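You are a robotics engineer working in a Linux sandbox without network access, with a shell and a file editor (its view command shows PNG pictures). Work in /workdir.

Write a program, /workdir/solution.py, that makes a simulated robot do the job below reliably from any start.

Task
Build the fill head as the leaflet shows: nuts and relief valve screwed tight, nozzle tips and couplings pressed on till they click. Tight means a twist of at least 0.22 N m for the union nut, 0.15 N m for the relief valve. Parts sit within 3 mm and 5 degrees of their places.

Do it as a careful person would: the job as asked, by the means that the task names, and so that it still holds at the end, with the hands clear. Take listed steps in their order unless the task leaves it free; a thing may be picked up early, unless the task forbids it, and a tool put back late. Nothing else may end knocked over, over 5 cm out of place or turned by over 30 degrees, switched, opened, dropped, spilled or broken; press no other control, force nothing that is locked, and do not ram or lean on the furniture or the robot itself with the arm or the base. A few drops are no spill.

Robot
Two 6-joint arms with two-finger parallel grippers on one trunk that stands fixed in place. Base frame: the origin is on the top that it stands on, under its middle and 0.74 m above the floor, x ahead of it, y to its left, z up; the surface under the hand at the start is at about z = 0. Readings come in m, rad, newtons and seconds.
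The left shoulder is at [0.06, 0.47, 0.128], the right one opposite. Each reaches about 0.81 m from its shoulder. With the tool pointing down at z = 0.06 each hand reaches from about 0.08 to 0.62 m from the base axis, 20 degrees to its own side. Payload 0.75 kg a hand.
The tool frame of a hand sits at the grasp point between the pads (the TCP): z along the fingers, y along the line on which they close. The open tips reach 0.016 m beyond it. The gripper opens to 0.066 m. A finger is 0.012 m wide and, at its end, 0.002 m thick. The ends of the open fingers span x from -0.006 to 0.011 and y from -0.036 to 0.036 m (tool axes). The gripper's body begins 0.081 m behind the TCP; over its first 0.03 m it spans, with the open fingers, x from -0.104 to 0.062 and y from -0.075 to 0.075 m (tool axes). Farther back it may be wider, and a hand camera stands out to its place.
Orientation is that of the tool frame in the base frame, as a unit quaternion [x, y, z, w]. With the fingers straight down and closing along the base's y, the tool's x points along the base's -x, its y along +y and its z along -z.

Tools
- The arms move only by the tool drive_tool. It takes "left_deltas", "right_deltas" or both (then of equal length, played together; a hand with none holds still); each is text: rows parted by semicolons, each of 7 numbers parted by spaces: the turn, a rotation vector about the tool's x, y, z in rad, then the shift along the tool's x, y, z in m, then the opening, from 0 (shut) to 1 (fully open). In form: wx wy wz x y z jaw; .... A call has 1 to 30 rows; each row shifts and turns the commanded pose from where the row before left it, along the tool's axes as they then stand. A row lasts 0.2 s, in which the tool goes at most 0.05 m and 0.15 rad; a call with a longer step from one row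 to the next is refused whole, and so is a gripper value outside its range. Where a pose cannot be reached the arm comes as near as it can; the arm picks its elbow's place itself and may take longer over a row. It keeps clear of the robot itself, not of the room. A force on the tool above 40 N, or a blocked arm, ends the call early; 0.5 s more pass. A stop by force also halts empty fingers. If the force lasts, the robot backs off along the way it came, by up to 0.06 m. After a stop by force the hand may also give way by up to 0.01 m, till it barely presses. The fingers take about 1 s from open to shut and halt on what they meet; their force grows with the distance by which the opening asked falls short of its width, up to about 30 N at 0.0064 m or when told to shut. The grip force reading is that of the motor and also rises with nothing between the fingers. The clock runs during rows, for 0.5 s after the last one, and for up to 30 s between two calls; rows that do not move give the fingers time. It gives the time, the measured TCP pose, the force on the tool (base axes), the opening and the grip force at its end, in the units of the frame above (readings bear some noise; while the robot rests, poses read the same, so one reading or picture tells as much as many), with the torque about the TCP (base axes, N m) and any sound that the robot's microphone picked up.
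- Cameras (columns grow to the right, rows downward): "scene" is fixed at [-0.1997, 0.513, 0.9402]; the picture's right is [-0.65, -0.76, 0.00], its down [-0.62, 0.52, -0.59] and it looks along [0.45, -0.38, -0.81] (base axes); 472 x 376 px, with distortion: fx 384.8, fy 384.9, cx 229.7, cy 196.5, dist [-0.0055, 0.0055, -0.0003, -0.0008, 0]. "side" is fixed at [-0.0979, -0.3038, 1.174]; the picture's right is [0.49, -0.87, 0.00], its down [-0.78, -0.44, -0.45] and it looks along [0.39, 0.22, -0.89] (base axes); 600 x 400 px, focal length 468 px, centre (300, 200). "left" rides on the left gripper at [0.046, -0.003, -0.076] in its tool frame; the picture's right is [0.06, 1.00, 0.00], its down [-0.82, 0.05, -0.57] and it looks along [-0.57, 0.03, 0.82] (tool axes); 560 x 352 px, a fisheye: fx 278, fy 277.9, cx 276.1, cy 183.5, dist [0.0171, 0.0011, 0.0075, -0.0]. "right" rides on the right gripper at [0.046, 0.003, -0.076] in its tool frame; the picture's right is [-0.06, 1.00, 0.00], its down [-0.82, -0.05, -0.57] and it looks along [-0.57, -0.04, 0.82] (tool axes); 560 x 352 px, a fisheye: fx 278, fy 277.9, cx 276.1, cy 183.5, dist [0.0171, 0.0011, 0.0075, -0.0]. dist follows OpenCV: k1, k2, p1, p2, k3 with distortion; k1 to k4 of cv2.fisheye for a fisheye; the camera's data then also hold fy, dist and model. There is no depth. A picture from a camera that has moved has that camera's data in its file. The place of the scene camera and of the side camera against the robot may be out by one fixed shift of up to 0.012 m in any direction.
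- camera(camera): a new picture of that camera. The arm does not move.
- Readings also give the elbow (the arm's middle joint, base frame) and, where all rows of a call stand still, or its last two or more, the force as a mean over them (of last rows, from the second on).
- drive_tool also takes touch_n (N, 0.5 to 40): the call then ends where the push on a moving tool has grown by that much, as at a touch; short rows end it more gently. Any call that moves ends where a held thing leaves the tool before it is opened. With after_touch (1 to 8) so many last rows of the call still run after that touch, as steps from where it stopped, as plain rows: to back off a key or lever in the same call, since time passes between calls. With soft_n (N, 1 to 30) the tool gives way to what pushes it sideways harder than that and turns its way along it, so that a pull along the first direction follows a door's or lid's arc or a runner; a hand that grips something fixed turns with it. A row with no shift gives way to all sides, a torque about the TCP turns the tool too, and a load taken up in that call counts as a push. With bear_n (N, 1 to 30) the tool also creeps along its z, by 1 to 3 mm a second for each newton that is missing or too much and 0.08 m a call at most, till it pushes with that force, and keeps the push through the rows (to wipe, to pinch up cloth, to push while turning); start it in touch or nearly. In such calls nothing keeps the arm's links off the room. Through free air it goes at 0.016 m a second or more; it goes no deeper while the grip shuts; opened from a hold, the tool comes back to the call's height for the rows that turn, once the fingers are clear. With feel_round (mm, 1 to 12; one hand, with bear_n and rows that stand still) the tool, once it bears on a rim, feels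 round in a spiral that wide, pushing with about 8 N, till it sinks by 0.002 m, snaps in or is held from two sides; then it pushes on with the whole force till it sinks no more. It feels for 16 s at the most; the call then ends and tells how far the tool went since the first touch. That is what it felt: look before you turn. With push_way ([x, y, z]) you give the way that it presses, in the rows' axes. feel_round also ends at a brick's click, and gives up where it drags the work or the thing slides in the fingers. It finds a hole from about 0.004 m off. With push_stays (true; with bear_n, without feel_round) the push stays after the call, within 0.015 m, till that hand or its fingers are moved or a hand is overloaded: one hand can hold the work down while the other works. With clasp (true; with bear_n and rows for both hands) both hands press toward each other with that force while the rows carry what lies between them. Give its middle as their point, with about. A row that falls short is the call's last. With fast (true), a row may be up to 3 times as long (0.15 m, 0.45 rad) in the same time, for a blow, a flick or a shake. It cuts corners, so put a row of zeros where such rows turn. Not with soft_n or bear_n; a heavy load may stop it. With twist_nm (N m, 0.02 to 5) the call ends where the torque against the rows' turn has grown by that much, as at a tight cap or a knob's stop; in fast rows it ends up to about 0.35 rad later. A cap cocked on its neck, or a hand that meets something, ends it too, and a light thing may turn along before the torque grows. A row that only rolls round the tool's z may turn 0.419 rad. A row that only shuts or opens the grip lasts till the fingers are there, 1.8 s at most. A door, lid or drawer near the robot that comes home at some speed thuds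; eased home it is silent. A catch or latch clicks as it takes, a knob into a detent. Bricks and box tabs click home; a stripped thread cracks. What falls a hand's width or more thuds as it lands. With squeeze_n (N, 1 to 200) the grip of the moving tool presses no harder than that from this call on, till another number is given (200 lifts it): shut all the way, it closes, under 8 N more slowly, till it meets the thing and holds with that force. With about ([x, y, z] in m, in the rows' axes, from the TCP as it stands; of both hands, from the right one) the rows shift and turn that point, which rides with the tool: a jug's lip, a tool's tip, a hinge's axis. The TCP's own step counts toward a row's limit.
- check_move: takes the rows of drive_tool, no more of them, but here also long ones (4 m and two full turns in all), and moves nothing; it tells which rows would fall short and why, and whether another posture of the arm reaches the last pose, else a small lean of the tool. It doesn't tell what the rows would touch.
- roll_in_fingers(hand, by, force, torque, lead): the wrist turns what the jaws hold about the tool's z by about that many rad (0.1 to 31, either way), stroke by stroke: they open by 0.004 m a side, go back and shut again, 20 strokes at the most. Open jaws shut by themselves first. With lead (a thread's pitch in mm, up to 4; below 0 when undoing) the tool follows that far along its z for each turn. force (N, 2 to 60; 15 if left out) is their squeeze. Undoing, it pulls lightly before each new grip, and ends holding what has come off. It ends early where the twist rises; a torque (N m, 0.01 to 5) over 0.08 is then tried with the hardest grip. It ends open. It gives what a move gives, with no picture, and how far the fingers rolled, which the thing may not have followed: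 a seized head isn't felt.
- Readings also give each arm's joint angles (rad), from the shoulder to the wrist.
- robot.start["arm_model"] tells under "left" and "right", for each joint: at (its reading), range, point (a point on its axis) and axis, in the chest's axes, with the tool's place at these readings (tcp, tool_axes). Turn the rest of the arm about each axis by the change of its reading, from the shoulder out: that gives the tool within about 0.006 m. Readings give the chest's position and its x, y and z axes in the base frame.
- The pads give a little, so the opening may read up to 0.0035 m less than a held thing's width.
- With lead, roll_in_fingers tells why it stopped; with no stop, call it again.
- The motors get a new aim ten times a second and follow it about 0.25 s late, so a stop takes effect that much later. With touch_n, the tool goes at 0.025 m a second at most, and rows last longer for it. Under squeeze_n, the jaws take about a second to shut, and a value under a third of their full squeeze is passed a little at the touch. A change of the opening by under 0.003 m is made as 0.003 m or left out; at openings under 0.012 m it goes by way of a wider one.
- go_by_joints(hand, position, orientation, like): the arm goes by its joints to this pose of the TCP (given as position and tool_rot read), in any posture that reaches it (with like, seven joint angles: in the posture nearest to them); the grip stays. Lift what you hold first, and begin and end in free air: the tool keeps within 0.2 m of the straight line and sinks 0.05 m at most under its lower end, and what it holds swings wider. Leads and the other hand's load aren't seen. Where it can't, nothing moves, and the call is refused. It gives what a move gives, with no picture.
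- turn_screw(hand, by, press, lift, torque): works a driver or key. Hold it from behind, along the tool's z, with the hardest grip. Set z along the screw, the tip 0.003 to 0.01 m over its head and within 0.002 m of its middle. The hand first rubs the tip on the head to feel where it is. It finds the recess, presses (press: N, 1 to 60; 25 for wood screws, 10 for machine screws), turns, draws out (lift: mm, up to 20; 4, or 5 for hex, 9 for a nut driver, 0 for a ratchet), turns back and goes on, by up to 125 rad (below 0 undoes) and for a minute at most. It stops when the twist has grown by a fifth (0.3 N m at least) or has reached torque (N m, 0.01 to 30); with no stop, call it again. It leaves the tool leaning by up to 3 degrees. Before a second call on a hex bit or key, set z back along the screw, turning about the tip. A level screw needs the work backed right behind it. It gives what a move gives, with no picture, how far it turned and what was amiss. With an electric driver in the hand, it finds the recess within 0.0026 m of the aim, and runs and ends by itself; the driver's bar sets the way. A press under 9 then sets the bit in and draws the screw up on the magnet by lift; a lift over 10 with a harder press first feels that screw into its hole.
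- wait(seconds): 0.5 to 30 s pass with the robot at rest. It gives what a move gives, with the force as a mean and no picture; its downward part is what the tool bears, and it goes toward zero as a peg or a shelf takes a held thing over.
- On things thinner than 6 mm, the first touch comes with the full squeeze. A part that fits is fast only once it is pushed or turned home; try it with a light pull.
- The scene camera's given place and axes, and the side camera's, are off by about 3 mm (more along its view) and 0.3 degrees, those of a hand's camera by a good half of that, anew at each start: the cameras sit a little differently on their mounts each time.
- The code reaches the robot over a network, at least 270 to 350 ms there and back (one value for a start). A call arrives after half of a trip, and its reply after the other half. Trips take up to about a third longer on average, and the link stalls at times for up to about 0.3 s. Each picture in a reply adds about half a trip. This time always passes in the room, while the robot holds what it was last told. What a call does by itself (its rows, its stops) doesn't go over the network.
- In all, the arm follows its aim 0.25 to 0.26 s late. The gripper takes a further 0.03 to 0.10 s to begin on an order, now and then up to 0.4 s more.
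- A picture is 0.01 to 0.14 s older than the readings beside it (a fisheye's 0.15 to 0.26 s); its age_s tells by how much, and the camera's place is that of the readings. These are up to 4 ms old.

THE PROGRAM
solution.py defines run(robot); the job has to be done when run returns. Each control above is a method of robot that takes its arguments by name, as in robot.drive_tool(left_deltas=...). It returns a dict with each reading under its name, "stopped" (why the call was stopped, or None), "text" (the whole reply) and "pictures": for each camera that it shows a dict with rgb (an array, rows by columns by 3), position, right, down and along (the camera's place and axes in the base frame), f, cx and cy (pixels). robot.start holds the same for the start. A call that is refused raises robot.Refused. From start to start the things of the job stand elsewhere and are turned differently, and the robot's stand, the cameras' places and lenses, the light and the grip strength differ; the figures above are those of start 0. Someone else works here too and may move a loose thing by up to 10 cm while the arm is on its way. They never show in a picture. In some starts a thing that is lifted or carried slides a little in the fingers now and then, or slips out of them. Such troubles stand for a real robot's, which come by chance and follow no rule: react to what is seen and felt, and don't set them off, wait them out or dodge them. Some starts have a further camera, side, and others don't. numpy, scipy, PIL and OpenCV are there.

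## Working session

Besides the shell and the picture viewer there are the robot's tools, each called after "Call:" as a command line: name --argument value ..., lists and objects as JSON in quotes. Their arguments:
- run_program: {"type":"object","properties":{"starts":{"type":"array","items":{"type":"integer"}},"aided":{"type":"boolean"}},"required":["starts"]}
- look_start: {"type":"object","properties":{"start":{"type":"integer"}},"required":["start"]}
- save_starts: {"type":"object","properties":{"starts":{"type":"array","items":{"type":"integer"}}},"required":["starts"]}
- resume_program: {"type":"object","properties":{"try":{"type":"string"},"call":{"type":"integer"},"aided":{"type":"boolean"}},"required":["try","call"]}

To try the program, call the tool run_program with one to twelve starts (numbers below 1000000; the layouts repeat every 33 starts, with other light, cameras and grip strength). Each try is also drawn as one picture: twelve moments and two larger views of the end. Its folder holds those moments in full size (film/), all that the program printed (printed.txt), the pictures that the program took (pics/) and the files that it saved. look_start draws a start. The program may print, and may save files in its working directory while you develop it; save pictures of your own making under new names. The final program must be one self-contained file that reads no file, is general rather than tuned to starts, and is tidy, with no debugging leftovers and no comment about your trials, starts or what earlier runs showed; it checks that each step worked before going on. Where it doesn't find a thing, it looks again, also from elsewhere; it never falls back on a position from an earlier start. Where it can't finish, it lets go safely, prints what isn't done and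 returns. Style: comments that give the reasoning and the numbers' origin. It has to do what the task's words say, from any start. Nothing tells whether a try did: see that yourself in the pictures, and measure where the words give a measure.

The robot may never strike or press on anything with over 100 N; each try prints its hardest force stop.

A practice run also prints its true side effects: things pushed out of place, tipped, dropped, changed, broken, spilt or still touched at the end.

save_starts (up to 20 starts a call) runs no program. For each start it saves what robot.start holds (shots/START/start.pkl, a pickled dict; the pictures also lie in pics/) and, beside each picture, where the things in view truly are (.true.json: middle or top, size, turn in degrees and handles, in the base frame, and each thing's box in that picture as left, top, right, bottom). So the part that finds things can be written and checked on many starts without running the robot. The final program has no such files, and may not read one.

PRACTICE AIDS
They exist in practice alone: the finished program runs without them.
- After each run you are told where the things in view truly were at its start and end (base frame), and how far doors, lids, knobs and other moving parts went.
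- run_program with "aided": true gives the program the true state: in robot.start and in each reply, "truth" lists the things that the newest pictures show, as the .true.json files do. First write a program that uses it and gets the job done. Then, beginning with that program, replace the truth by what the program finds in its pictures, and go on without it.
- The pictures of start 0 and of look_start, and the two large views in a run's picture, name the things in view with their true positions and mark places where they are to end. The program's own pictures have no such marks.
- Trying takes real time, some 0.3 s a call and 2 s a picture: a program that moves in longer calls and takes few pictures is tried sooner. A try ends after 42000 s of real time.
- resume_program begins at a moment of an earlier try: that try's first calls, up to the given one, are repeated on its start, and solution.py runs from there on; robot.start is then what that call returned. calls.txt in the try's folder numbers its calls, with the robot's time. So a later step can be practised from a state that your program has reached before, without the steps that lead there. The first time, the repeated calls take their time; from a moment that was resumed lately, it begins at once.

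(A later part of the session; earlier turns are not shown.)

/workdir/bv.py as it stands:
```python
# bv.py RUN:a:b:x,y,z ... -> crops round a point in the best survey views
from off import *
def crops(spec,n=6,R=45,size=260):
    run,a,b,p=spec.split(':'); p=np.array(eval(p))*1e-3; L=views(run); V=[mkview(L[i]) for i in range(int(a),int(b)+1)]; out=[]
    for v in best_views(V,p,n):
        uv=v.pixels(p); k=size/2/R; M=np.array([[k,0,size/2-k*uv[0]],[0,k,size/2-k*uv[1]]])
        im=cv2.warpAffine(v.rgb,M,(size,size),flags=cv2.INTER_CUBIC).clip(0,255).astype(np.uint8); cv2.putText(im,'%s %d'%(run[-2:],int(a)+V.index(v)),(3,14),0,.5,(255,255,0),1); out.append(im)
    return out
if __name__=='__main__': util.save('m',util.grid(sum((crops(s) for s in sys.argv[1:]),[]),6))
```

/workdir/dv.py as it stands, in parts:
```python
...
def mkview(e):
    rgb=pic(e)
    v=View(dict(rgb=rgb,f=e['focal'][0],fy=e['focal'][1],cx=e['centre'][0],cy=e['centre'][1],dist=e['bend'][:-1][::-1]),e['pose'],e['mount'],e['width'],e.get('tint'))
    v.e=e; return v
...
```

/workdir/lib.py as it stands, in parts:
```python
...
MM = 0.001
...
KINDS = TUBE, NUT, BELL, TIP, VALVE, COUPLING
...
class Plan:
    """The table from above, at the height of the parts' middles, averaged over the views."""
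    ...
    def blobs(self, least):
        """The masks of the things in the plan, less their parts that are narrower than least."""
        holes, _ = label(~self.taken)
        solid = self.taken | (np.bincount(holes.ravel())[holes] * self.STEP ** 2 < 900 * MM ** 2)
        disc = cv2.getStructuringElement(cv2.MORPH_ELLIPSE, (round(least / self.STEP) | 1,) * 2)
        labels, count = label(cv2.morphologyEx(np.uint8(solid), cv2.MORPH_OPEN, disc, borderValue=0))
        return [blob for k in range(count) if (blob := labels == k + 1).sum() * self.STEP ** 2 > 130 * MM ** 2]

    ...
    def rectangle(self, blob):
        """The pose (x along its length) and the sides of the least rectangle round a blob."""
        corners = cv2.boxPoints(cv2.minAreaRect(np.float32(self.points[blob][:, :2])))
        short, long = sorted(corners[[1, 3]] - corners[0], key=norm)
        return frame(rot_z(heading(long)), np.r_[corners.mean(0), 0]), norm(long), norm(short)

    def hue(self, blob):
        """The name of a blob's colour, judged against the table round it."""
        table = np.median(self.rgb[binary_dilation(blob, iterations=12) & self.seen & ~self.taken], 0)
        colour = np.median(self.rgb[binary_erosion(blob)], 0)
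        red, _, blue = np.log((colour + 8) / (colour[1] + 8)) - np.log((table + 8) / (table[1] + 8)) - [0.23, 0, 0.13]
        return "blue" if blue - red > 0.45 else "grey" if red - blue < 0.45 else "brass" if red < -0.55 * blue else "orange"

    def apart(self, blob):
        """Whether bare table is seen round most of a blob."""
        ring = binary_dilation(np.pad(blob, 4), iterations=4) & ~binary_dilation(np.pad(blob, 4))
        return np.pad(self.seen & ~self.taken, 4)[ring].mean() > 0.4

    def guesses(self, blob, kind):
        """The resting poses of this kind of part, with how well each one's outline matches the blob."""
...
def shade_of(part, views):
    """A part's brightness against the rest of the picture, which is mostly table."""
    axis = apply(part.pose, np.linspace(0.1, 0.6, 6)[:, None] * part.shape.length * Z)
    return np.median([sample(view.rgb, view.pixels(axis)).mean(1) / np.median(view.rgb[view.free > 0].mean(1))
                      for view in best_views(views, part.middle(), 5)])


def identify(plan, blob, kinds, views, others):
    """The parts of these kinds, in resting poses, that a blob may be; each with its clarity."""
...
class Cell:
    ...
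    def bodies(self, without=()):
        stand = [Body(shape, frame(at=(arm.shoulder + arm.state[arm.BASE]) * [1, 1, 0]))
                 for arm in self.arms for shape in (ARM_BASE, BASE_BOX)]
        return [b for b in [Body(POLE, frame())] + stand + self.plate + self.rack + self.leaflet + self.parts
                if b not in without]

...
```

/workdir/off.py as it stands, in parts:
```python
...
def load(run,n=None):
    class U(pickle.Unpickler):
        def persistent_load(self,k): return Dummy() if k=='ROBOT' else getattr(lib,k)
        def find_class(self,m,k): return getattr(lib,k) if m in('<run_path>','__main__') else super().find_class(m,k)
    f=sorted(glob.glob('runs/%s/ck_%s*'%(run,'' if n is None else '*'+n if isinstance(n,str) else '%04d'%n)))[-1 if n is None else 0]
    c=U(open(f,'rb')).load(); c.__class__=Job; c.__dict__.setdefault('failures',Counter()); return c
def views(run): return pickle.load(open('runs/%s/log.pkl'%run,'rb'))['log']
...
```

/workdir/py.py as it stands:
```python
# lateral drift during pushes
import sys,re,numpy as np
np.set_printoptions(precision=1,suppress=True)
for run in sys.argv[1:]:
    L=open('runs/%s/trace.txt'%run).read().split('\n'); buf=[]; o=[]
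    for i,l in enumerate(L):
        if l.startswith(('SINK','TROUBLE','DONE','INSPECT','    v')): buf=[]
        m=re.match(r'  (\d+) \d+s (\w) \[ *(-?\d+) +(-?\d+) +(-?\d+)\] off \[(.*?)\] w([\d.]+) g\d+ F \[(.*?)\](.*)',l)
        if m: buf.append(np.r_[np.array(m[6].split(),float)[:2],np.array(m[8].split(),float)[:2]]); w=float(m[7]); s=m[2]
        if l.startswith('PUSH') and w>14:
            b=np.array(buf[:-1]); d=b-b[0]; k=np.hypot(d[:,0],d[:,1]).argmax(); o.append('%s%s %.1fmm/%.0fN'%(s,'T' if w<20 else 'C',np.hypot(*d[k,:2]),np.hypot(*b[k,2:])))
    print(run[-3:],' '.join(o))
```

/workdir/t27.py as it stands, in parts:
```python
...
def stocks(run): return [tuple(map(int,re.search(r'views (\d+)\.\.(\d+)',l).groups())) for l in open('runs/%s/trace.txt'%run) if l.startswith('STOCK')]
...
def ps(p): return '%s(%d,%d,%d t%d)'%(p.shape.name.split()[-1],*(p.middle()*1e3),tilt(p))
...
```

View /workdir/v/m.png

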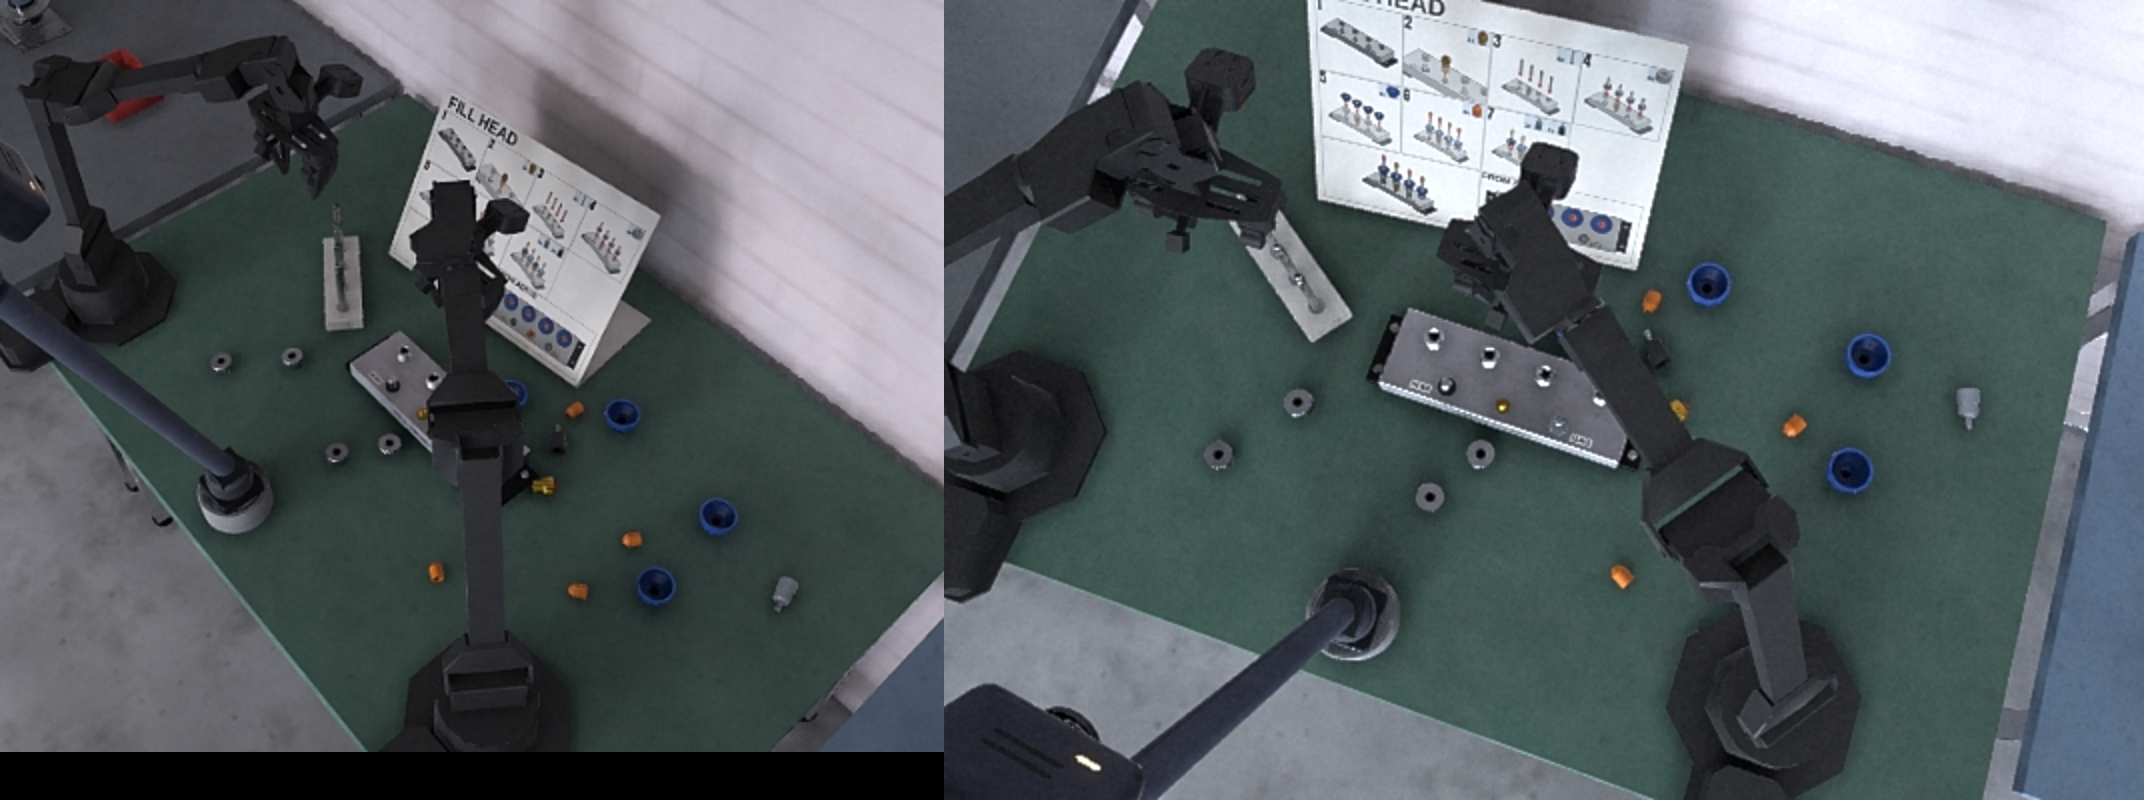

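```bash
cd /workdir; python bv.py 047_start31:14:48:420,-225,12 047_start31:49:120:420,-225,12; cat t27.py; cat src/30_camera.py
```

```text
# first-stage stock on recorded surveys: clarities of accepted and rejected
from off import *
import re
def stocks(run): return [tuple(map(int,re.search(r'views (\d+)\.\.(\d+)',l).groups())) for l in open('runs/%s/trace.txt'%run) if l.startswith('STOCK')]
def tilt(p): return np.degrees(np.arccos(p.pose[2,2].clip(-1,1)))
def ps(p): return '%s(%d,%d,%d t%d)'%(p.shape.name.split()[-1],*(p.middle()*1e3),tilt(p))
if __name__=='__main__':
  for run in sys.argv[1:]:
    c=load(run,'survey'); ref=c.parts; c.parts=[]; c.rack=[]; L=views(run); a,b=stocks(run)[0]
    V=[mkview(L[i]) for i in range(a,b+1)]; rec=[]; _c=lib.clarity
    def cl(body,*a,**k): v=_c(body,*a,**k); rec.append((v,body)); return v
    lib.clarity=cl; t=time.time(); c.take_stock(V,.44); lib.clarity=_c
    val={id(b):v for v,b in rec}; out=[]
    for k in KINDS: out.append(k.name.split()[-1]+' '+'/'.join('%.2f'%v for v in sorted(val[id(p)] for p in c.parts if p.shape is k)[:2]))
    bad=[ps(p) for p in c.parts if not any(q.shape is p.shape and norm(q.middle()-p.middle())<.004 and q.pose[:3,2]@p.pose[:3,2]>.98 for q in ref)]
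    def wrong(p): return isinstance(p,Part) and not any(q.shape is p.shape and norm(q.middle()-p.middle())<.012 and q.pose[:3,2]@p.pose[:3,2]>.8 for q in ref)
    def margin(v,p): return min([val[id(q)]-v for q in c.parts if norm(q.middle()-p.middle())<.02],default=9)
    w=[(v,p) for v,p in rec if wrong(p)]
    print(run,'%.0fs'%(time.time()-t),'rack %.2f'%val[id(c.rack[0])],*out,'sh',*['%.2f'%p.shade for p in c.parts if p.shape is COUPLING],'miss',[k.name for k in c.missing()],bad,'| margin',*['%.2f %s'%(margin(v,p),ps(p)) for v,p in sorted(w,key=lambda e:margin(*e))[:1]],'| stray',*['%.2f %s'%(v,ps(p)) for v,p in sorted(w,key=lambda e:-e[0]) if margin(v,p)==9][:1],flush=True)
# --------------------------------------------------------------------------
# Hand camera pictures, and fitting a model's edges to them.
# --------------------------------------------------------------------------

# Corners of the finger on the tool's +y side, y counted from the pad at the tip.
FINGER = MM * np.array([[-1.5, 0, 15.7], [8.7, 0, 15.7], [-24.4, 6.2, -48.6], [17.7, 22.4, -30.3],
                        [-1.5, 2, 15.7], [8.7, 2, 15.7], [-19, 23, -30], [17.7, 4.5, -30.3],
                        [-27, 28, -49], [29, 28, -48], [29, 6.2, -48], [-19, 30, -73], [-19, 7, -73],
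                        [20, 30, -73], [20, 7, -73]])
FULL_OPENING = 66.1 * MM


def finger_corners(width, side):
    return (FINGER + width / 2 * Y) * [1, side, 1]


def finger_edges(width):
    """The edges near the fingers' ends that the hand camera sees against the room."""
    found = []
    for side in (1, -1):
        far_tip, near_tip, inner, outer = finger_corners(width, side)[:4]
        found += [line_edge(far_tip, (far_tip + inner) / 2, -side * Y, DARK, 2 * MM),
                  line_edge(far_tip, near_tip, -side * Y, DARK, 1.5 * MM),
                  line_edge(near_tip, 0.3 * near_tip + 0.7 * outer, Z, DARK, 2.5 * MM)]
    return np.vstack(found)


def picture_pose(picture):
    u, _, v = np.linalg.svd(np.array([picture["right"], picture["down"], picture["along"]], float).T)
    return frame(u @ v, picture["position"])


def sample(image, uv):
    flat = uv.astype(np.float32).reshape(len(uv), -1, 2)
    values = cv2.remap(image, flat, None, cv2.INTER_LINEAR, borderMode=cv2.BORDER_REPLICATE)
    return values.reshape(uv.shape[:-1] + image.shape[2:])


class View:
    """One fisheye picture. pose is the camera's in the room, mount its pose in the tool."""

    def __init__(self, picture, pose, mount, width, table_tint):
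        self.rgb = picture["rgb"].astype(np.float32)
        self.focal = np.array([picture["f"], picture.get("fy", picture["f"])])
        self.centre = np.array([picture["cx"], picture["cy"]])
        self.bend = np.r_[np.asarray(picture["dist"])[::-1], 1.0]
        self.pose, self.mount, self.table_tint = pose, mount, table_tint
        rows, columns = self.rgb.shape[:2]
        # The lens leaves the corners black, and an edge needs some pixels on both sides.
        self.lit = np.zeros((rows, columns), np.uint8)
        self.lit[4:-4, 4:-4] = 1
        v, u = np.mgrid[:rows, :columns]
        self.lit[np.hypot(u - columns / 2, v - rows / 2) > 0.53 * columns] = 0
        self.free = self.lit.copy()
        for side in (1, -1):
            self.blank(self.cover([apply(pose @ invert(mount), finger_corners(width, side))]))

    def cover(self, pieces):
        """The pixels that these convex bodies, each given by corners in the room, cover."""
        mask = np.zeros_like(self.lit)
        for corners in pieces:
            if len(corners) < 20:       # the lens bends long edges
                s = np.linspace(0, 0.5, 5)[:, None, None, None]
                corners = (corners[:, None] * s + corners * (1 - s)).reshape(-1, 3)
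            cv2.fillConvexPoly(mask, cv2.convexHull(np.round(8 * self.pixels(corners)).astype(np.int32)), 1, shift=3)
        return mask

    def blank(self, mask, margin=2):
        self.free[cv2.dilate(mask, np.ones((2 * margin + 1,) * 2, np.uint8)) > 0] = 0

    def tint(self):
        """How much greener than red, and than blue, each pixel is, whatever its brightness."""
        level = np.log(cv2.GaussianBlur(self.rgb, (0, 0), 0.7) + 8)
        return level[..., 1:2] - level[..., ::2]

    def foreign(self):
        """0 where a pixel has the table's green, 1 where it is grey or of another colour."""
        return np.clip(((self.table_tint - self.tint()) / [0.2, 0.3]).max(-1), 0, 1)

    def project(self, points):
        r = np.hypot(points[..., 0], points[..., 1]) + 1e-12
        theta = np.minimum(np.arctan2(r, points[..., 2]), 1.7)
        return points[..., :2] * (theta * np.polyval(self.bend, theta ** 2) / r)[..., None] * self.focal + self.centre

    def pixels(self, points):
        """Where points of the room show in the picture."""
        return self.project(apply(invert(self.pose), points))

    def rays(self, uv):
        """The directions in the room in which these pixels look."""
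        xy = (np.asarray(uv, float) - self.centre) / self.focal
        theta = bent = norm(xy)
        for _ in range(5):
            theta = bent / np.polyval(self.bend, theta ** 2)
        rays = np.concatenate([unit(xy) * np.sin(theta)[..., None], np.cos(theta)[..., None]], -1)
        return rays @ self.pose[:3, :3].T

    def at_height(self, uv, z):
        rays = self.rays(uv)
        return self.pose[:3, 3] + rays * ((z - self.pose[2, 3]) / np.minimum(rays[..., 2:], -1e-3))

    def shows(self, uv, mask=None):
        mask = self.free if mask is None else mask
        u, v = np.moveaxis(np.clip(np.round(uv), 0, np.array(mask.shape[::-1]) - 1).astype(int), -1, 0)
        return mask[v, u] > 0


class Fit:
    """The pose of a model that best explains the picture, given a guess and its spread.

    guess is the model's pose in the camera, covariance that of a twist in the model's axes,
    and edges_from(eye) lists the edges to be seen from a point given in those axes.
    """

    NOISE = 3.0      # grey levels a pixel: a weaker step may be the grain of the picture

    def __init__(self, view, guess, covariance, edges_from, mask=None):
        self.view, self.guess, self.edges_from, self.mask = view, guess, edges_from, mask
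        self.prior = np.linalg.inv(covariance)
        self.twist, self.covariance, self.pose = np.zeros(6), covariance, guess
        self.matched, self.share, self.quality, self.merit = 0, 0.0, 0.0, -np.inf
        edges, uv, normals, slopes = self.in_view(guess)
        self.count = len(edges)
        if len(edges) < 8:
            return
        doubt = np.sqrt(np.percentile(np.einsum("ni,ij,nj->n", slopes, covariance, slopes), 80))
        if doubt < 1.5:
            self.refine(np.zeros(6), (4, 3, 2))
            return
        for start in self.starts(edges, normals, covariance, doubt):
            self.refine(start, (np.clip(doubt, 4, 12), np.clip(doubt / 2, 3, 6), 3, 2, 2))

    def in_view(self, pose):
        """The visible edge samples, their pixels and normals, and how a twist moves them."""
        edges = self.edges_from(invert(pose)[:3, 3])
        uv = self.view.project(apply(pose, edges[:, :3]))
        seen = self.view.shows(uv, self.mask)
        edges, uv = edges[seen], uv[seen]
        points = edges[:, :3]
        flow = (self.view.project(apply(pose, points[:, None] + 1e-5 * np.eye(3))) - uv[:, None]) / 1e-5
        normals = unit(np.einsum("ni,nij->nj", edges[:, 3:6], flow))[:, ::-1] * [1, -1]
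        shift = np.einsum("nij,nj->ni", flow, normals)
        side = np.where((shift * edges[:, 6:9]).sum(1, keepdims=True) < 0, -1, 1)
        return edges, uv, normals * side, np.c_[np.cross(points, shift), shift] * side

    @staticmethod
    def strength(change, colour):
        """How strongly a change of colour (inner minus outer side) is of the wanted kind."""
        return np.where(colour.any(-1), (change * colour).sum(-1), np.maximum(norm(change) / 1.7, change @ NOT_GREEN))

    def starts(self, edges, normals, covariance, doubt, tries=1500):
        """The few best of many poses drawn from the spread, judged on a blurred picture."""
        blur = float(np.clip(doubt / 4, 1, 5))
        image = cv2.GaussianBlur(self.view.rgb, (0, 0), blur)
        every = slice(None, None, max(1, len(edges) // 70))
        edges, normals = edges[every], normals[every]
        twists = np.random.default_rng(0).normal(0, 1.2, (tries, 6)) @ np.linalg.cholesky(covariance).T
        turns = Rotation.from_rotvec(twists[:, :3]).as_matrix()
        uv = self.view.project(apply(self.guess, edges[:, :3] @ turns.transpose(0, 2, 1) + twists[:, None, 3:]))
        step = self.strength(sample(image, uv - blur * normals) - sample(image, uv + blur * normals), edges[:, 9:])
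        score = np.where(self.view.shows(uv, self.mask), np.tanh(step / 25), 0.2).sum(1)
        return [np.zeros(6)] + list(twists[np.argsort(-score)[:4]])

    def search(self, uv, normals, colour, reach):
        """The offset along each normal of the best edge within reach, and its strength."""
        s = np.arange(-round(reach) - 1, round(reach) + 1.1, 0.5)
        line = uv[:, None] + normals[:, None] * s[:, None]
        across = normals[:, None, ::-1] * [1, -1]
        values = sum(sample(self.view.rgb, line + k * across) for k in (-1, 0, 1)) / 3
        change = cv2.GaussianBlur(values[:, :-2] - values[:, 2:], (5, 1), 1.0)
        step, s, k = self.strength(change, colour[:, None]), s[1:-1], np.arange(len(uv))
        peak = (step[:, 1:-1] >= step[:, :-2]) & (step[:, 1:-1] > step[:, 2:])
        merit = np.sqrt(np.maximum(step[:, 1:-1], 0)) * peak * np.exp(-0.5 * (s[1:-1] / reach) ** 2)
        i = merit.argmax(1) + 1
        before, top, after = step[k, i - 1], step[k, i], step[k, i + 1]
        fine = np.clip(0.5 * (before - after) / np.minimum(before - 2 * top + after, -1e-6), -1, 1)
        return s[i] + 0.5 * fine, top * peak[k, i - 1]

    def refine(self, twist, reaches):
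        pose = self.guess @ from_twist(twist)
        for reach in reaches:
            edges, uv, normals, slopes = self.in_view(pose)
            if len(edges) < 8:
                return
            offset, step = self.search(uv, normals, edges[:, 9:], reach)
            # Samples scatter by 0.3 pixel, and neighbours share their errors.
            trust = np.clip(step / self.NOISE - 1, 0, 1) / (0.3 ** 2 * (1 + len(edges) / 25))
            move = np.zeros(6)
            for softness in np.geomspace(reach, max(0.9, reach / 4), 5):
                weight = trust / (1 + ((offset - slopes @ move) / softness) ** 2) ** 2
                information = slopes.T @ (slopes * weight[:, None]) + self.prior
                move = np.linalg.solve(information, slopes.T @ (weight * offset) - self.prior @ twist)
            pose = pose @ from_twist(move)
            twist = to_twist(invert(self.guess) @ pose)
        miss = offset - slopes @ move
        quality = np.tanh(step / (3 * self.NOISE)) * np.exp(-0.5 * (miss / 0.7) ** 2)
        merit = (quality - 0.25).sum() - 0.5 * twist @ self.prior @ twist
        if merit > self.merit:
            good = (abs(miss) < 1) & (step > 1.5 * self.NOISE)
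            self.merit, self.matched, self.share, self.quality = merit, good.sum(), good.mean(), quality.mean()
            self.twist, self.pose, self.covariance = twist, pose, np.linalg.inv(information)
            self.samples = np.c_[uv + normals * offset[:, None], good]

    def correct(self, covariance, sensitivity=np.eye(6)):
        """The change and the new covariance of a state that had this share in the guess and its spread."""
        gain = covariance @ sensitivity.T @ self.prior
        return gain @ self.twist, covariance - gain @ (np.linalg.inv(self.prior) - self.covariance) @ gain.T

    def surprise(self):
        """How many standard deviations the pose found lies from the guess."""
        return np.sqrt(self.twist @ self.prior @ self.twist)
```

View /workdir/v/m.png

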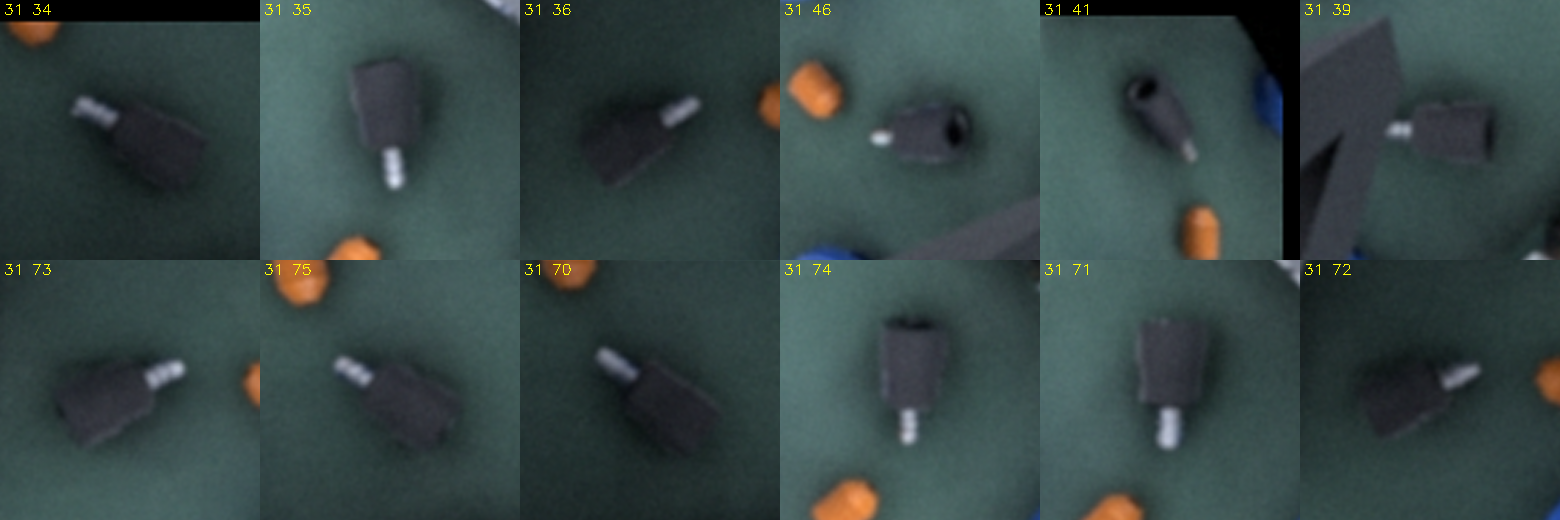

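```bash
cd /workdir; cat off.py; grep -n "NOT_GREEN\|^ANY\|^DARK\|^BRIGHT" src/20_shapes.py; cat > t43.py <<'E'
# blob and clarity of the black coupling in recorded surveys
from t27 import *
for run in sys.argv[1:]:
    c=load(run,'survey'); ref=c.parts; c.parts=[]; L=views(run); a,b=stocks(run)[0]
    V=[mkview(L[i]) for i in range(a,b+1)]; known=c.bodies(c.leaflet); plan=Plan(V,known)
    for blob in plan.blobs(6*MM):
        pose,l,w=plan.rectangle(blob)
        if l<.13 and plan.hue(blob)=='grey' and l>.04 and plan.apart(blob):
            g=sorted(((m,k.name) for k in KINDS if k.hue=='grey' for m,p in plan.guesses(blob,k)),reverse=True)[0]
            r=identify(plan,blob,KINDS,V,known)
            print(run,np.round(pose[:2,3]*1e3),'%.0fx%.0f'%(l*1e3,w*1e3),'%.2f %s'%g,*['%.2f %s sh%.2f'%(v,ps(p),shade_of(p,V)) for v,p in sorted(r,key=lambda e:-e[0])[:2]])
E
python t43.py 047_start31 047_start29 047_start30 047_start32 047_start42 047_start43 047_start44 047_start88
```

```text
# offline: restore a checkpoint without a robot
from dv import *
import lib,glob
class Dummy: n=0
ASKS=[]
def _allows(self,path): ASKS.append(1); return min(map(self.berth,path))>0.004
Arm.allows=_allows
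def load(run,n=None):
    class U(pickle.Unpickler):
        def persistent_load(self,k): return Dummy() if k=='ROBOT' else getattr(lib,k)
        def find_class(self,m,k): return getattr(lib,k) if m in('<run_path>','__main__') else super().find_class(m,k)
    f=sorted(glob.glob('runs/%s/ck_%s*'%(run,'' if n is None else '*'+n if isinstance(n,str) else '%04d'%n)))[-1 if n is None else 0]
    c=U(open(f,'rb')).load(); c.__class__=Job; c.__dict__.setdefault('failures',Counter()); return c
def views(run): return pickle.load(open('runs/%s/log.pkl'%run,'rb'))['log']
def lean_of(h): return '%d' % round(np.degrees(h.style.lean)) + ('/%d/%.1f' % (np.degrees(h.style.skew), h.style.share) if h.style.share else '')
def sh(c,st):
    t=time.time(); o=[]
    for arm in c.arms:
        o.append(arm.side[0]+': '+' '.join('%s(%.1f,az%d)'%(lean_of(h),h.cost,np.degrees(heading(h.tool[:3,2]+1e-3*-h.tool[:3,0]))) for l in sorted(STYLES) if (h:=st.hold(arm,l))))
    print('   ',*o,'%.1fs'%(time.time()-t))
def ws(way): return 'NONE' if not way else ' > '.join('%s%s(%.1f+%.1f)%s'%(l.take.arm.side[0],lean_of(l.take),l.take.cost,l.give.cost,'' if l is way[-1] else '@'+(l.goal.seat.name[-1] if l.goal.seat else '%.2f,%.2f'%tuple(l.goal.pose[:2,3]))) for l in way)
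def dry(c,show=lambda w:True):
    for seat in c.seats:
        if seat.done: continue
        t=time.time(); cand=c.candidates(seat); note=''
        if not cand: print('  ',seat.name,'no candidate'); continue
        for k in range(3):
            p,w=next(((p,w) for p in cand if (w:=c.way(p,seat))),(cand[0],None))
            if w: break
            try: b,leg=c.next_leg(seat)
            except Trouble: break
            note+=' CLEAR %s %s %s;'%(b.shape.name,np.round(b.middle()*1e3),ws([leg])); b.pose=leg.goal.pose
        if not w or note or show(w): print('  ',seat.name,note,np.round(p.middle()*1e3),ws(w),'%.1fs'%(time.time()-t))
        p.pose,p.state,seat.part=c.seat_pose(seat),'fitted',p
7:BRIGHT, DARK, NOT_GREEN = np.array([1.0, 0, 0]), np.array([-0.2, -0.6, -0.2]), np.array([0.8, -1.2, 0.4])
047_start31 [  22. -563.] 56x13 0.41 union nut 0.18 nut(23,-562,17 t90) sh0.51 0.11 nut(23,-562,17 t90) sh0.56
047_start31 [ 418. -226.] 48x25 0.89 coupling 0.35 coupling(416,-225,11 t94) sh0.51
047_start31 [ 466. -606.] 51x27 0.83 coupling 0.73 coupling(465,-607,12 t94) sh1.55
047_start29 [136. 409.] 127x27 0.46 fill tube 0.29 tube(137,406,8 t93) sh0.53 0.25 tube(138,408,8 t93) sh0.58
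047_start29 [ 112. -563.] 44x13 0.45 union nut 0.22 nut(110,-561,17 t90) sh0.75 0.22 nut(110,-561,17 t90) sh0.75
047_start29 [156. 509.] 75x17 0.38 coupling
047_start29 [ 210. -215.] 48x24 0.83 coupling 0.49 coupling(209,-216,11 t94) sh0.52
047_start29 [ 365. -270.] 51x27 0.85 coupling 0.78 coupling(364,-269,12 t95) sh1.69
047_start30 [  11. -563.] 52x11 0.42 union nut 0.21 nut(13,-563,17 t90) sh0.69 0.21 nut(13,-563,17 t90) sh0.68
047_start30 [ 12. 376.] 44x11 0.41 union nut 0.16 nut(15,376,17 t90) sh0.91 0.14 nut(15,376,17 t90) sh0.76
047_start30 [233. -24.] 54x26 0.80 coupling 0.69 coupling(231,-26,11 t95) sh1.05 0.44 coupling(233,-8,11 t94) sh1.05
047_start30 [ 438. -126.] 50x25 0.90 coupling 0.48 coupling(437,-127,11 t95) sh0.54
047_start32 [ 22. 373.] 51x13 0.48 union nut 0.29 coupling(26,377,11 t94) sh0.88 0.21 nut(27,372,16 t90) sh0.98
047_start32 [  22. -568.] 44x11 0.36 union nut
047_start32 [ 19. 564.] 40x10 0.40 union nut 0.13 nut(20,563,17 t90) sh0.80 0.11 nut(20,563,17 t90) sh0.84
047_start32 [ 123. -538.] 125x25 0.41 fill tube 0.30 tube(123,-540,8 t93) sh0.58
047_start32 [  97. -335.] 48x30 0.76 coupling 0.71 coupling(96,-335,12 t95) sh0.92 0.71 coupling(96,-335,12 t95) sh0.93
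047_start32 [ 362. -266.] 50x25 0.91 coupling 0.60 coupling(362,-265,11 t95) sh0.54
047_start32 [ 460. -716.] 90x52 0.30 coupling
047_start42 [ 16. 378.] 53x14 0.50 union nut 0.37 coupling(17,384,11 t94) sh0.73 0.34 nut(22,379,16 t90) sh0.73
047_start42 [ 126. -401.] 120x23 0.55 fill tube 0.32 tube(129,-396,8 t93) sh0.59 0.27 tube(131,-401,8 t93) sh0.63
047_start42 [ 160. -500.] 59x14 0.43 union nut 0.25 nut(157,-496,16 t90) sh0.60 0.24 coupling(152,-501,11 t94) sh0.61
047_start42 [ 362. -474.] 50x27 0.86 coupling 0.68 coupling(361,-472,12 t95) sh1.38
047_start42 [ 417. -282.] 48x24 0.82 coupling 0.45 coupling(416,-279,11 t95) sh0.56
047_start43 [   2. -551.] 80x13 0.35 fill tube
047_start43 [ 22. 370.] 52x12 0.41 union nut 0.16 nut(20,370,17 t90) sh1.11 0.10 nut(20,370,17 t90) sh1.11
047_start43 [231.  13.] 52x28 0.78 coupling 0.67 coupling(232,12,12 t95) sh1.19 0.33 nut(228,15,9 t0) sh0.96
047_start43 [ 383. -130.] 48x26 0.88 coupling 0.41 coupling(385,-128,11 t94) sh0.57
047_start44 [-72. 589.] 98x16 0.72 fill tube 0.31 tube(-73,591,8 t93) sh1.11 0.30 tube(-73,586,8 t93) sh1.11
047_start44 [  25. -373.] 59x15 0.48 coupling 0.24 coupling(19,-377,11 t95) sh0.93 0.21 coupling(28,-373,11 t95) sh0.89
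047_start44 [ 20. 373.] 48x13 0.44 union nut 0.14 nut(17,374,17 t90) sh1.17 0.12 nut(17,374,17 t90) sh1.20
047_start44 [ 99. 375.] 46x12 0.33 union nut
047_start44 [ 433. -207.] 50x26 0.84 coupling 0.75 coupling(433,-206,12 t95) sh1.43
047_start44 [484. -57.] 49x26 0.85 coupling 0.54 coupling(483,-58,11 t95) sh0.60
047_start88 [ 33. 568.] 49x11 0.33 union nut
047_start88 [380.  18.] 56x28 0.71 coupling 0.46 coupling(378,17,11 t95) sh0.42 0.44 coupling(378,17,11 t95) sh0.42
047_start88 [ 466. -718.] 107x47 0.34 fill tube
047_start88 [ 457. -493.] 50x28 0.85 coupling 0.69 coupling(454,-491,11 t95) sh1.51
```

```bash
cd /workdir; cat src/58_ways.py; cat src/55_grasps.py
```

```text
class Planner(Cell):
    RISE = 40 * MM      # over a loose part: the fingers then clear its neighbours, and it fills the picture

    def __init__(self, robot):
        super().__init__(robot)
        # How often a grip (kind, arm, lean) has come to nothing; it costs that much more.
        self.failures = Counter()

    def seat_pose(self, seat, height=0.0):
        return shifted(self.manifold, seat.place + height * Z)

    def bare_spots(self, part):
        """Places on the table with room for a part and the fingers, spread out, the most useful first."""
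        grid = np.array(list(product(np.arange(0.1, 0.5, 0.02), np.arange(-0.5, 0.5, 0.02), [10 * MM])))
        room = np.min([body.distance(grid) for body in self.bodies([part])], 0) - part.shape.length / 2
        free = (room > 25 * MM) & (np.min([norm(grid - arm.shoulder) for arm in self.arms], 0) > 0.27)
        grid, room = grid[free], room[free]
        # Both arms reach best in the middle, in front of the manifold.
        worth = np.minimum(room, 60 * MM) * 4 - norm(grid - 0.18 * X)
        spots = []
        for spot in grid[np.argsort(-worth)]:
            if all(norm(spot - other) > 0.05 + 0.12 * abs(spot[1]) for other in spots):
                spots.append(spot)
        return spots

    def stops(self, part, space, rests, seat=None):
        """Stations at which a part may wait: a tube in a free port, anything on the table."""
        kind = part.shape
        for other in self.seats if kind is TUBE else ():
            inside = self.seat_pose(other, 30 * MM)[None, :3, 3]
            taken = any(each.distance(inside)[0] < 0 for each in self.parts if each.state != "held")
            if other.kind is TUBE and other is not seat and not taken:
                yield self.seat_station(other, space)
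        for spot, rest in product(self.bare_spots(part), rests):
            for yaw in np.arange(12) * 5 * np.pi / 6 if rest else [0]:
                yield Station(self, space, kind, kind.resting(rest, yaw, spot), self.RISE)

    def seat_station(self, seat, space, rise=None):
        height = 0 if seat.pressed else seat.rest
        return Station(self, space, seat.kind, self.seat_pose(seat, height), rise or seat.entry - height + 15 * MM, seat)

    def way(self, part, seat):
        space = Space(self.bodies([part]))
        start = Station(self, space, part.shape, part.pose, self.RISE)
        return plan_way(start, self.seat_station(seat, space), self.stops(part, space, part.shape.rests[:2], seat))

    def to_come(self, kind):
        """What is yet to be fitted before the last part of this kind is needed."""
        last = max(k for k, seat in enumerate(self.seats) if seat.kind is kind)
        return [Body(seat.kind, self.seat_pose(seat)) for seat in self.seats[:last] if not seat.part]

    def cornered(self, part):
        """Whether a part lies so near the manifold that the fill head, as it grows, will cut it off."""
        coming = self.to_come(part.shape)
        if all(body.distance(part.middle()[None])[0] > 0.15 for body in coming):
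            return False
        later = Station(self, Space(self.bodies(self.loose()) + coming), part.shape, part.pose, self.RISE)
        return not any(later.gap(hold) > 2 * LEAST_GAP for how in product(self.arms, STYLES) if (hold := later.hold(*how)))

    def removal(self, part, crowded):
        """A leg that brings a part into the open, away from a crowded place; None if there is none."""
        kind, bodies = part.shape, self.bodies([part])
        start = Station(self, Space(bodies), kind, part.pose, self.RISE)
        # What stands on its head is laid on its side; no hand can turn it further in one go.
        stops = self.stops(part, Space(bodies + self.to_come(kind)), [np.pi / 2] if part.pose[2, 2] < -0.9 else kind.rests[:2])
        legs = (start.link(stop, STYLES + PINCHES) for stop in stops if not stop.seat and norm(stop.pose[:3, 3] - crowded) > 0.1)
        return min(islice(filter(None, legs), 4), key=lambda leg: leg.cost, default=None)

    def next_leg(self, seat):
        """The part to take up next for this seat, and where to bring it."""
        for part in self.loose():
            if part.shape is not seat.kind and self.cornered(part) and (leg := self.removal(part, part.middle())):
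                return part, leg
        for part in self.candidates(seat):
            if way := self.way(part, seat):
                return part, way[0]
        # With no way for it, a part, or else one of its neighbours, is first brought into the open.
        for blocked in (part.middle() for part in self.candidates(seat)):
            for part in sorted(self.loose(), key=lambda part: norm(part.middle() - blocked)):
                if norm(part.middle() - blocked) < 0.1 and (leg := self.removal(part, blocked)):
                    return part, leg
        raise Trouble("there is no " + seat.kind.name + " that a hand can bring")

    def loose(self):
        return [part for part in self.parts if part.state == "loose"]

    def candidates(self, seat):
        """The loose parts that may go on a seat: upright ones first, then the nearest."""
        parts = [part for part in self.loose() if part.shape is seat.kind]
        if seat.kind is COUPLING:
            # The grey one goes on first, and is told by being the brighter of the two.
            return [] if COUPLING in self.missing() else [max(parts, key=lambda part: part.shade)]
        return sorted(parts, key=lambda part: (part.pose[2, 2] < 0.99, norm(part.middle() - self.seat_pose(seat)[:3, 3])))
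# --------------------------------------------------------------------------
# Choosing grips. The parts are round, so a grip is given by its style and
# by the hand's spin about the part's axis.
# --------------------------------------------------------------------------

# As a rule the pads close across the part's axis at its waist, and the hand leans from that axis.
# A part that lies against something is pinched wherever there is room: askew, at any share of its length.
Style = namedtuple("Style", "lean skew share", defaults=[0, None])
STYLES = [Style(np.radians(lean)) for lean in [0, 180] + [
    side * lean for lean in (12, 25, 37, 45, 52, 62, 76, 90, 106, 120, 135, 155) for side in (1, -1)]]
PINCHES = [Style(*each) for each in product(np.radians(np.arange(54, 136, 9)), np.arange(16) * np.pi / 8, (0.2, 0.5, 0.8))]
SPINS = np.arange(24) * np.pi / 12
# The point (tool axes) that grips: in the pads' middle, 6 mm short of their ends.
PAD = np.array([3.5, 0, 10]) * MM
# Beyond this tilt of the hand its body meets the table or the manifold.
MOST_TILT = 1.1
# A push at a greater lean bends the wrist too much to stay straight.
MOST_PRESSING_LEAN = 0.5
# What a hand must keep from other things at a grip; it is placed to about 1.5 mm.
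LEAST_GAP, EASY_GAP = 2.5 * MM, 12 * MM
# What it is worth to save setting a part down once more, against tilt (rad) and tight gaps.
LEG_COST = 3
# The room between each open finger and the part, and what it costs to have less of it.
SPARES = (5 * MM, 0), (2.5 * MM, 1.5)


@lru_cache(None)
def grip_for(kind, style):
    """A part's pose in the tool, and its width between the pads.

    At lean 0 its top points at the wrist; above 0, to the fisheye's side.
    """
    turn = rot_y(np.pi / 2 - style.lean) @ rot_z(style.skew) @ rot_y(np.pi / 2)
    if not style.share:
        return frame(turn, PAD - kind.waist * turn[:, 2]), kind.girth
    grip = frame(turn, PAD - style.share * kind.length * turn[:, 2])
    x, y, _ = (apply(grip, kind.skin) - PAD).T
    y = y[abs(x) < 12 * MM]
    return shifted(grip, -(y.max() + y.min()) / 2 * Y), np.ptp(y)


def strain(q):
    """A cost that grows near the joints' limits and the stretched elbow, where the arm is placed less well."""
    cramped = np.maximum(0.3 - np.minimum(q - LOWEST, HIGHEST - q), 0).sum()
    return 0.3 * abs(q[3]) + 0.1 * abs(q[5]) + 4 * cramped + 2.5 * max(1.1 - q[2], 0)


Hold = namedtuple("Hold", "cost arm style grip tool width opening")
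Leg = namedtuple("Leg", "cost start take goal give")


class Station:
    """A pose at which a part is taken up or set down, by a straight move of rise from above."""

    def __init__(self, planner, space, kind, pose, rise, seat=None):
        self.arms, self.failures, self.manifold = planner.arms, planner.failures, planner.manifold
        self.space, self.kind, self.pose, self.rise = space, kind, pose, rise
        self.seat, self.holds = seat, {}

    def hold(self, arm, style):
        """The best way for this arm to hold the part here in this style; None if there is none."""
        if (arm, style) not in self.holds:
            self.holds[arm, style] = self.search(arm, style)
        return self.holds[arm, style]

    def search(self, arm, style):
        kind, standing = self.kind, abs(self.pose[2, 2]) > 0.99
        if style.share and standing and (self.pose[2, 2] > 0 or style.skew % np.pi):
            return None
        # A nut's ends differ only by their holes, so the camera has to face its top before it may go on a tube.
        if kind is NUT and not standing and -1.2 < style.lean < 0:
            return None
        if self.seat and self.seat.pressed and abs(style.lean) > MOST_PRESSING_LEAN:
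            return None
        options, best, axis = [], None, along(self.pose[:3, 2], self.pose[:3, 3])
        grip, width = grip_for(kind, style)
        if style.share:     # the pads hold best square to the part, near its middle, and not on a cone
            radii = np.interp(style.share * kind.length + np.array([-MM, MM]), *kind.profile.T[::-1])
            doubt = 2 * abs(np.sin(2 * style.skew)) + 3 * abs(style.share - 0.5) + min(2 * np.ptp(radii) / MM, 4)
        else:               # at a lean of 0.47 the fisheye sees a part end on, and can't tell where a long one's foot is
            doubt = (kind.length / 0.09) ** 2 * np.exp(-((style.lean - 0.47) / 0.4) ** 2)
        # The fingers close along a level line: any line will do for a standing part.
        for spin in SPINS if standing else (0, np.pi):
            tool = axis @ frame(rot_z(spin)) @ invert(grip)
            tilt = np.arccos(-tool[2, 2].clip(-1, 1))
            if tilt < MOST_TILT and (q := arm.joints_for(tool, False)) is not None:
                cost = strain(q) + tilt + doubt + self.failures[kind, arm, style] + 2.5 * self.blindness(arm, tool)
                options += [Hold(cost + extra, arm, style, grip, tool, width, width + 2 * spare)
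                            for spare, extra in SPARES if width + 2 * spare < FULL_OPENING]
        for option in sorted(options, key=lambda hold: hold.cost):
            if best and option.cost > best.cost:
                break
            gap = self.gap(option)
            cost = option.cost + 3 * max(0, 1 - gap / EASY_GAP)
            if gap > LEAST_GAP and (not best or cost < best.cost):
                best = option._replace(cost=cost)
        return best

    def blindness(self, arm, tool):
        """Over a seat the hand is placed by the plate's outline: 0 if it sees 0.3 m of that, 1 if none."""
        if not self.seat:
            return 0
        camera = shifted(tool, (self.rise - 10 * MM) * Z) @ arm.given_mount
        x, y, z = apply(invert(camera) @ self.manifold, PLATE_OUTLINE).T
        above_fingers = (abs(x) < 1.3 * z) & (-0.7 * z < y) & (y < 0.3 * abs(x))
        return max(0, 1 - above_fingers.sum() / 60)

    def gap(self, hold):
        """The least gap that the open hand keeps on its way down to a hold."""
        arm, path, least = hold.arm, [], np.full(3, np.inf)
        for height in np.linspace(0, self.rise, 2 + int(self.rise / (25 * MM))):
            path.insert(0, arm.joints_for(shifted(hold.tool, height * Z), False))
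            if path[0] is None:
                return 0
            least = np.minimum(least, self.space.gaps(arm, path[0], hold.opening))
            # Near the base the robot has to be asked; the less likely its consent, the tighter the hold counts.
            gap = min(*least[:2], np.interp(least[2], [-1.5 * BERTH_DOUBT, 0], [LEAST_GAP, EASY_GAP]))
            if gap <= LEAST_GAP:
                return 0
        return gap if least[2] > 0 or arm.allows(path) else 0

    def link(self, other, styles=STYLES):
        """The best leg by which one arm brings the part from here to another station, or None."""
        first, second = sorted((self, other), key=lambda station: -len(station.holds))
        legs = [Leg(self.hold(*how).cost + other.hold(*how).cost, self, self.hold(*how), other, other.hold(*how))
                for how in product(self.arms, styles) if first.hold(*how) and second.hold(*how)]
        return min(legs, key=lambda leg: leg.cost, default=None)


def cheapest(ways):
    return min(ways, key=lambda way: sum(leg.cost + LEG_COST for leg in way), default=None)


def plan_way(start, goal, stops):
    """The legs that bring a part from start to goal, set down at up to two of the stops between."""
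    ways = [[leg] for leg in [start.link(goal)] if leg]
    if ways and ways[0][0].cost < LEG_COST + 2:
        return ways[0]
    if not any(start.hold(*how) for how in product(start.arms, STYLES)):
        return None
    firsts, lasts = [], []
    for stop in stops:
        last = stop.link(goal)
        first = start.link(stop) if last or len(firsts) < 24 else None
        firsts, lasts = firsts + [first] * bool(first), lasts + [last] * bool(last)
        if first and last:
            ways.append([first, last])
            if len(ways) > 8:
                break
    if not ways:
        pairs = sorted(product(firsts, lasts), key=lambda pair: pair[0].cost + pair[1].cost)
        ways = islice(([first, middle, last] for first, last in pairs if (middle := first.goal.link(last.start))), 12)
    return cheapest(ways)
```

```bash
cd /workdir; for r in runs/04[57]_*; do echo -n "$r "; awk '/^WAY black/{f=1} f&&/sight_loose|fit_of/{printf "%s/%s ",$3,$5}' $r/trace.txt; echo; done; python py.py $(ls runs | grep -E '^04[57]')
```

```text
runs/045_start23 n79/q0.44 n78/q0.45 n54/q0.56 n98/q0.64 n102/q0.67 
runs/045_start24 n64/q0.68 n94/q0.65 n105/q0.68 
runs/045_start25 n72/q0.64 n103/q0.72 n99/q0.71 
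runs/045_start26 n68/q0.60 n105/q0.69 n93/q0.67 
runs/045_start27 n63/q0.58 n104/q0.67 n109/q0.66 
runs/045_start28 n73/q0.69 n105/q0.75 n104/q0.75 
runs/045_start52 n95/q0.58 n86/q0.52 n48/q0.66 n104/q0.69 n106/q0.69 
runs/045_start55 
runs/047_start29 n84/q0.48 n81/q0.45 n61/q0.62 n99/q0.64 n93/q0.61 
runs/047_start30 n84/q0.48 n91/q0.51 n69/q0.73 n95/q0.64 n105/q0.69 
runs/047_start31 
runs/047_start32 n90/q0.53 n96/q0.57 n57/q0.73 n96/q0.64 n97/q0.65 
runs/047_start42 n80/q0.48 n61/q0.30 n59/q0.53 n91/q0.57 n102/q0.66 
runs/047_start43 n64/q0.38 n80/q0.46 n66/q0.62 n82/q0.56 n86/q0.56 
runs/047_start44 n81/q0.43 n82/q0.46 n64/q0.62 n100/q0.66 n108/q0.69 
runs/047_start88 n66/q0.40 n92/q0.49 n62/q0.63 n95/q0.57 n85/q0.54 
t23 rT 0.3mm/6N rT 0.4mm/10N rT 0.3mm/2N lT 0.9mm/9N rC 0.2mm/6N rC 0.7mm/9N
t24 rT 0.9mm/13N rT 3.5mm/12N rT 3.1mm/15N lT 4.6mm/14N rC 1.8mm/15N rC 1.1mm/19N
t25 rT 0.7mm/8N rT 2.3mm/16N lT 1.3mm/12N lT 1.0mm/7N rC 1.0mm/14N rC 1.1mm/6N
t26 rT 2.7mm/6N lT 0.4mm/10N lT 1.3mm/14N lT 0.8mm/13N rC 0.4mm/23N lC 0.8mm/17N
t27 rT 0.5mm/6N lT 0.5mm/7N lT 0.9mm/4N rC 0.4mm/4N lC 6.1mm/16N
t28 rT 0.4mm/2N lT 2.0mm/12N lT 1.3mm/11N lT 1.3mm/9N rC 0.3mm/12N lC 0.7mm/7N
t52 rT 0.6mm/9N rT 1.3mm/15N rT 0.4mm/12N lT 2.3mm/17N rC 0.5mm/9N rC 0.4mm/13N
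t55 rT 1.0mm/8N lT 1.8mm/13N lT 1.4mm/12N rC 0.6mm/17N
t29 rT 2.4mm/7N rT 0.8mm/11N rT 4.6mm/7N lT 2.3mm/17N rC 1.8mm/8N rC 0.5mm/8N
t30 rT 2.4mm/10N rT 5.5mm/2N lT 1.1mm/11N rC 1.7mm/10N lC 2.7mm/8N
t31 rT 3.2mm/11N rT 3.6mm/0N rT 6.6mm/2N lT 1.6mm/17N
t32 rT 0.6mm/3N rT 2.2mm/5N lT 8.6mm/10N lT 1.6mm/7N rC 0.7mm/12N lC 5.7mm/14N
t42 rT 0.4mm/4N rT 0.2mm/5N rT 4.5mm/7N lT 10.1mm/1N rC 1.0mm/6N rC 0.9mm/3N
t43 rT 0.9mm/8N rT 3.2mm/14N lT 6.1mm/3N lT 0.8mm/11N rC 2.0mm/16N lC 8.7mm/14N
t44 rT 1.7mm/10N rT 10.1mm/13N lT 1.2mm/4N lT 1.8mm/12N rC 8.2mm/17N lC 7.5mm/20N
t88 rT 1.6mm/13N rT 7.5mm/6N lT 1.1mm/13N lT 0.7mm/13N rC 3.2mm/12N lC 0.8mm/11N
```

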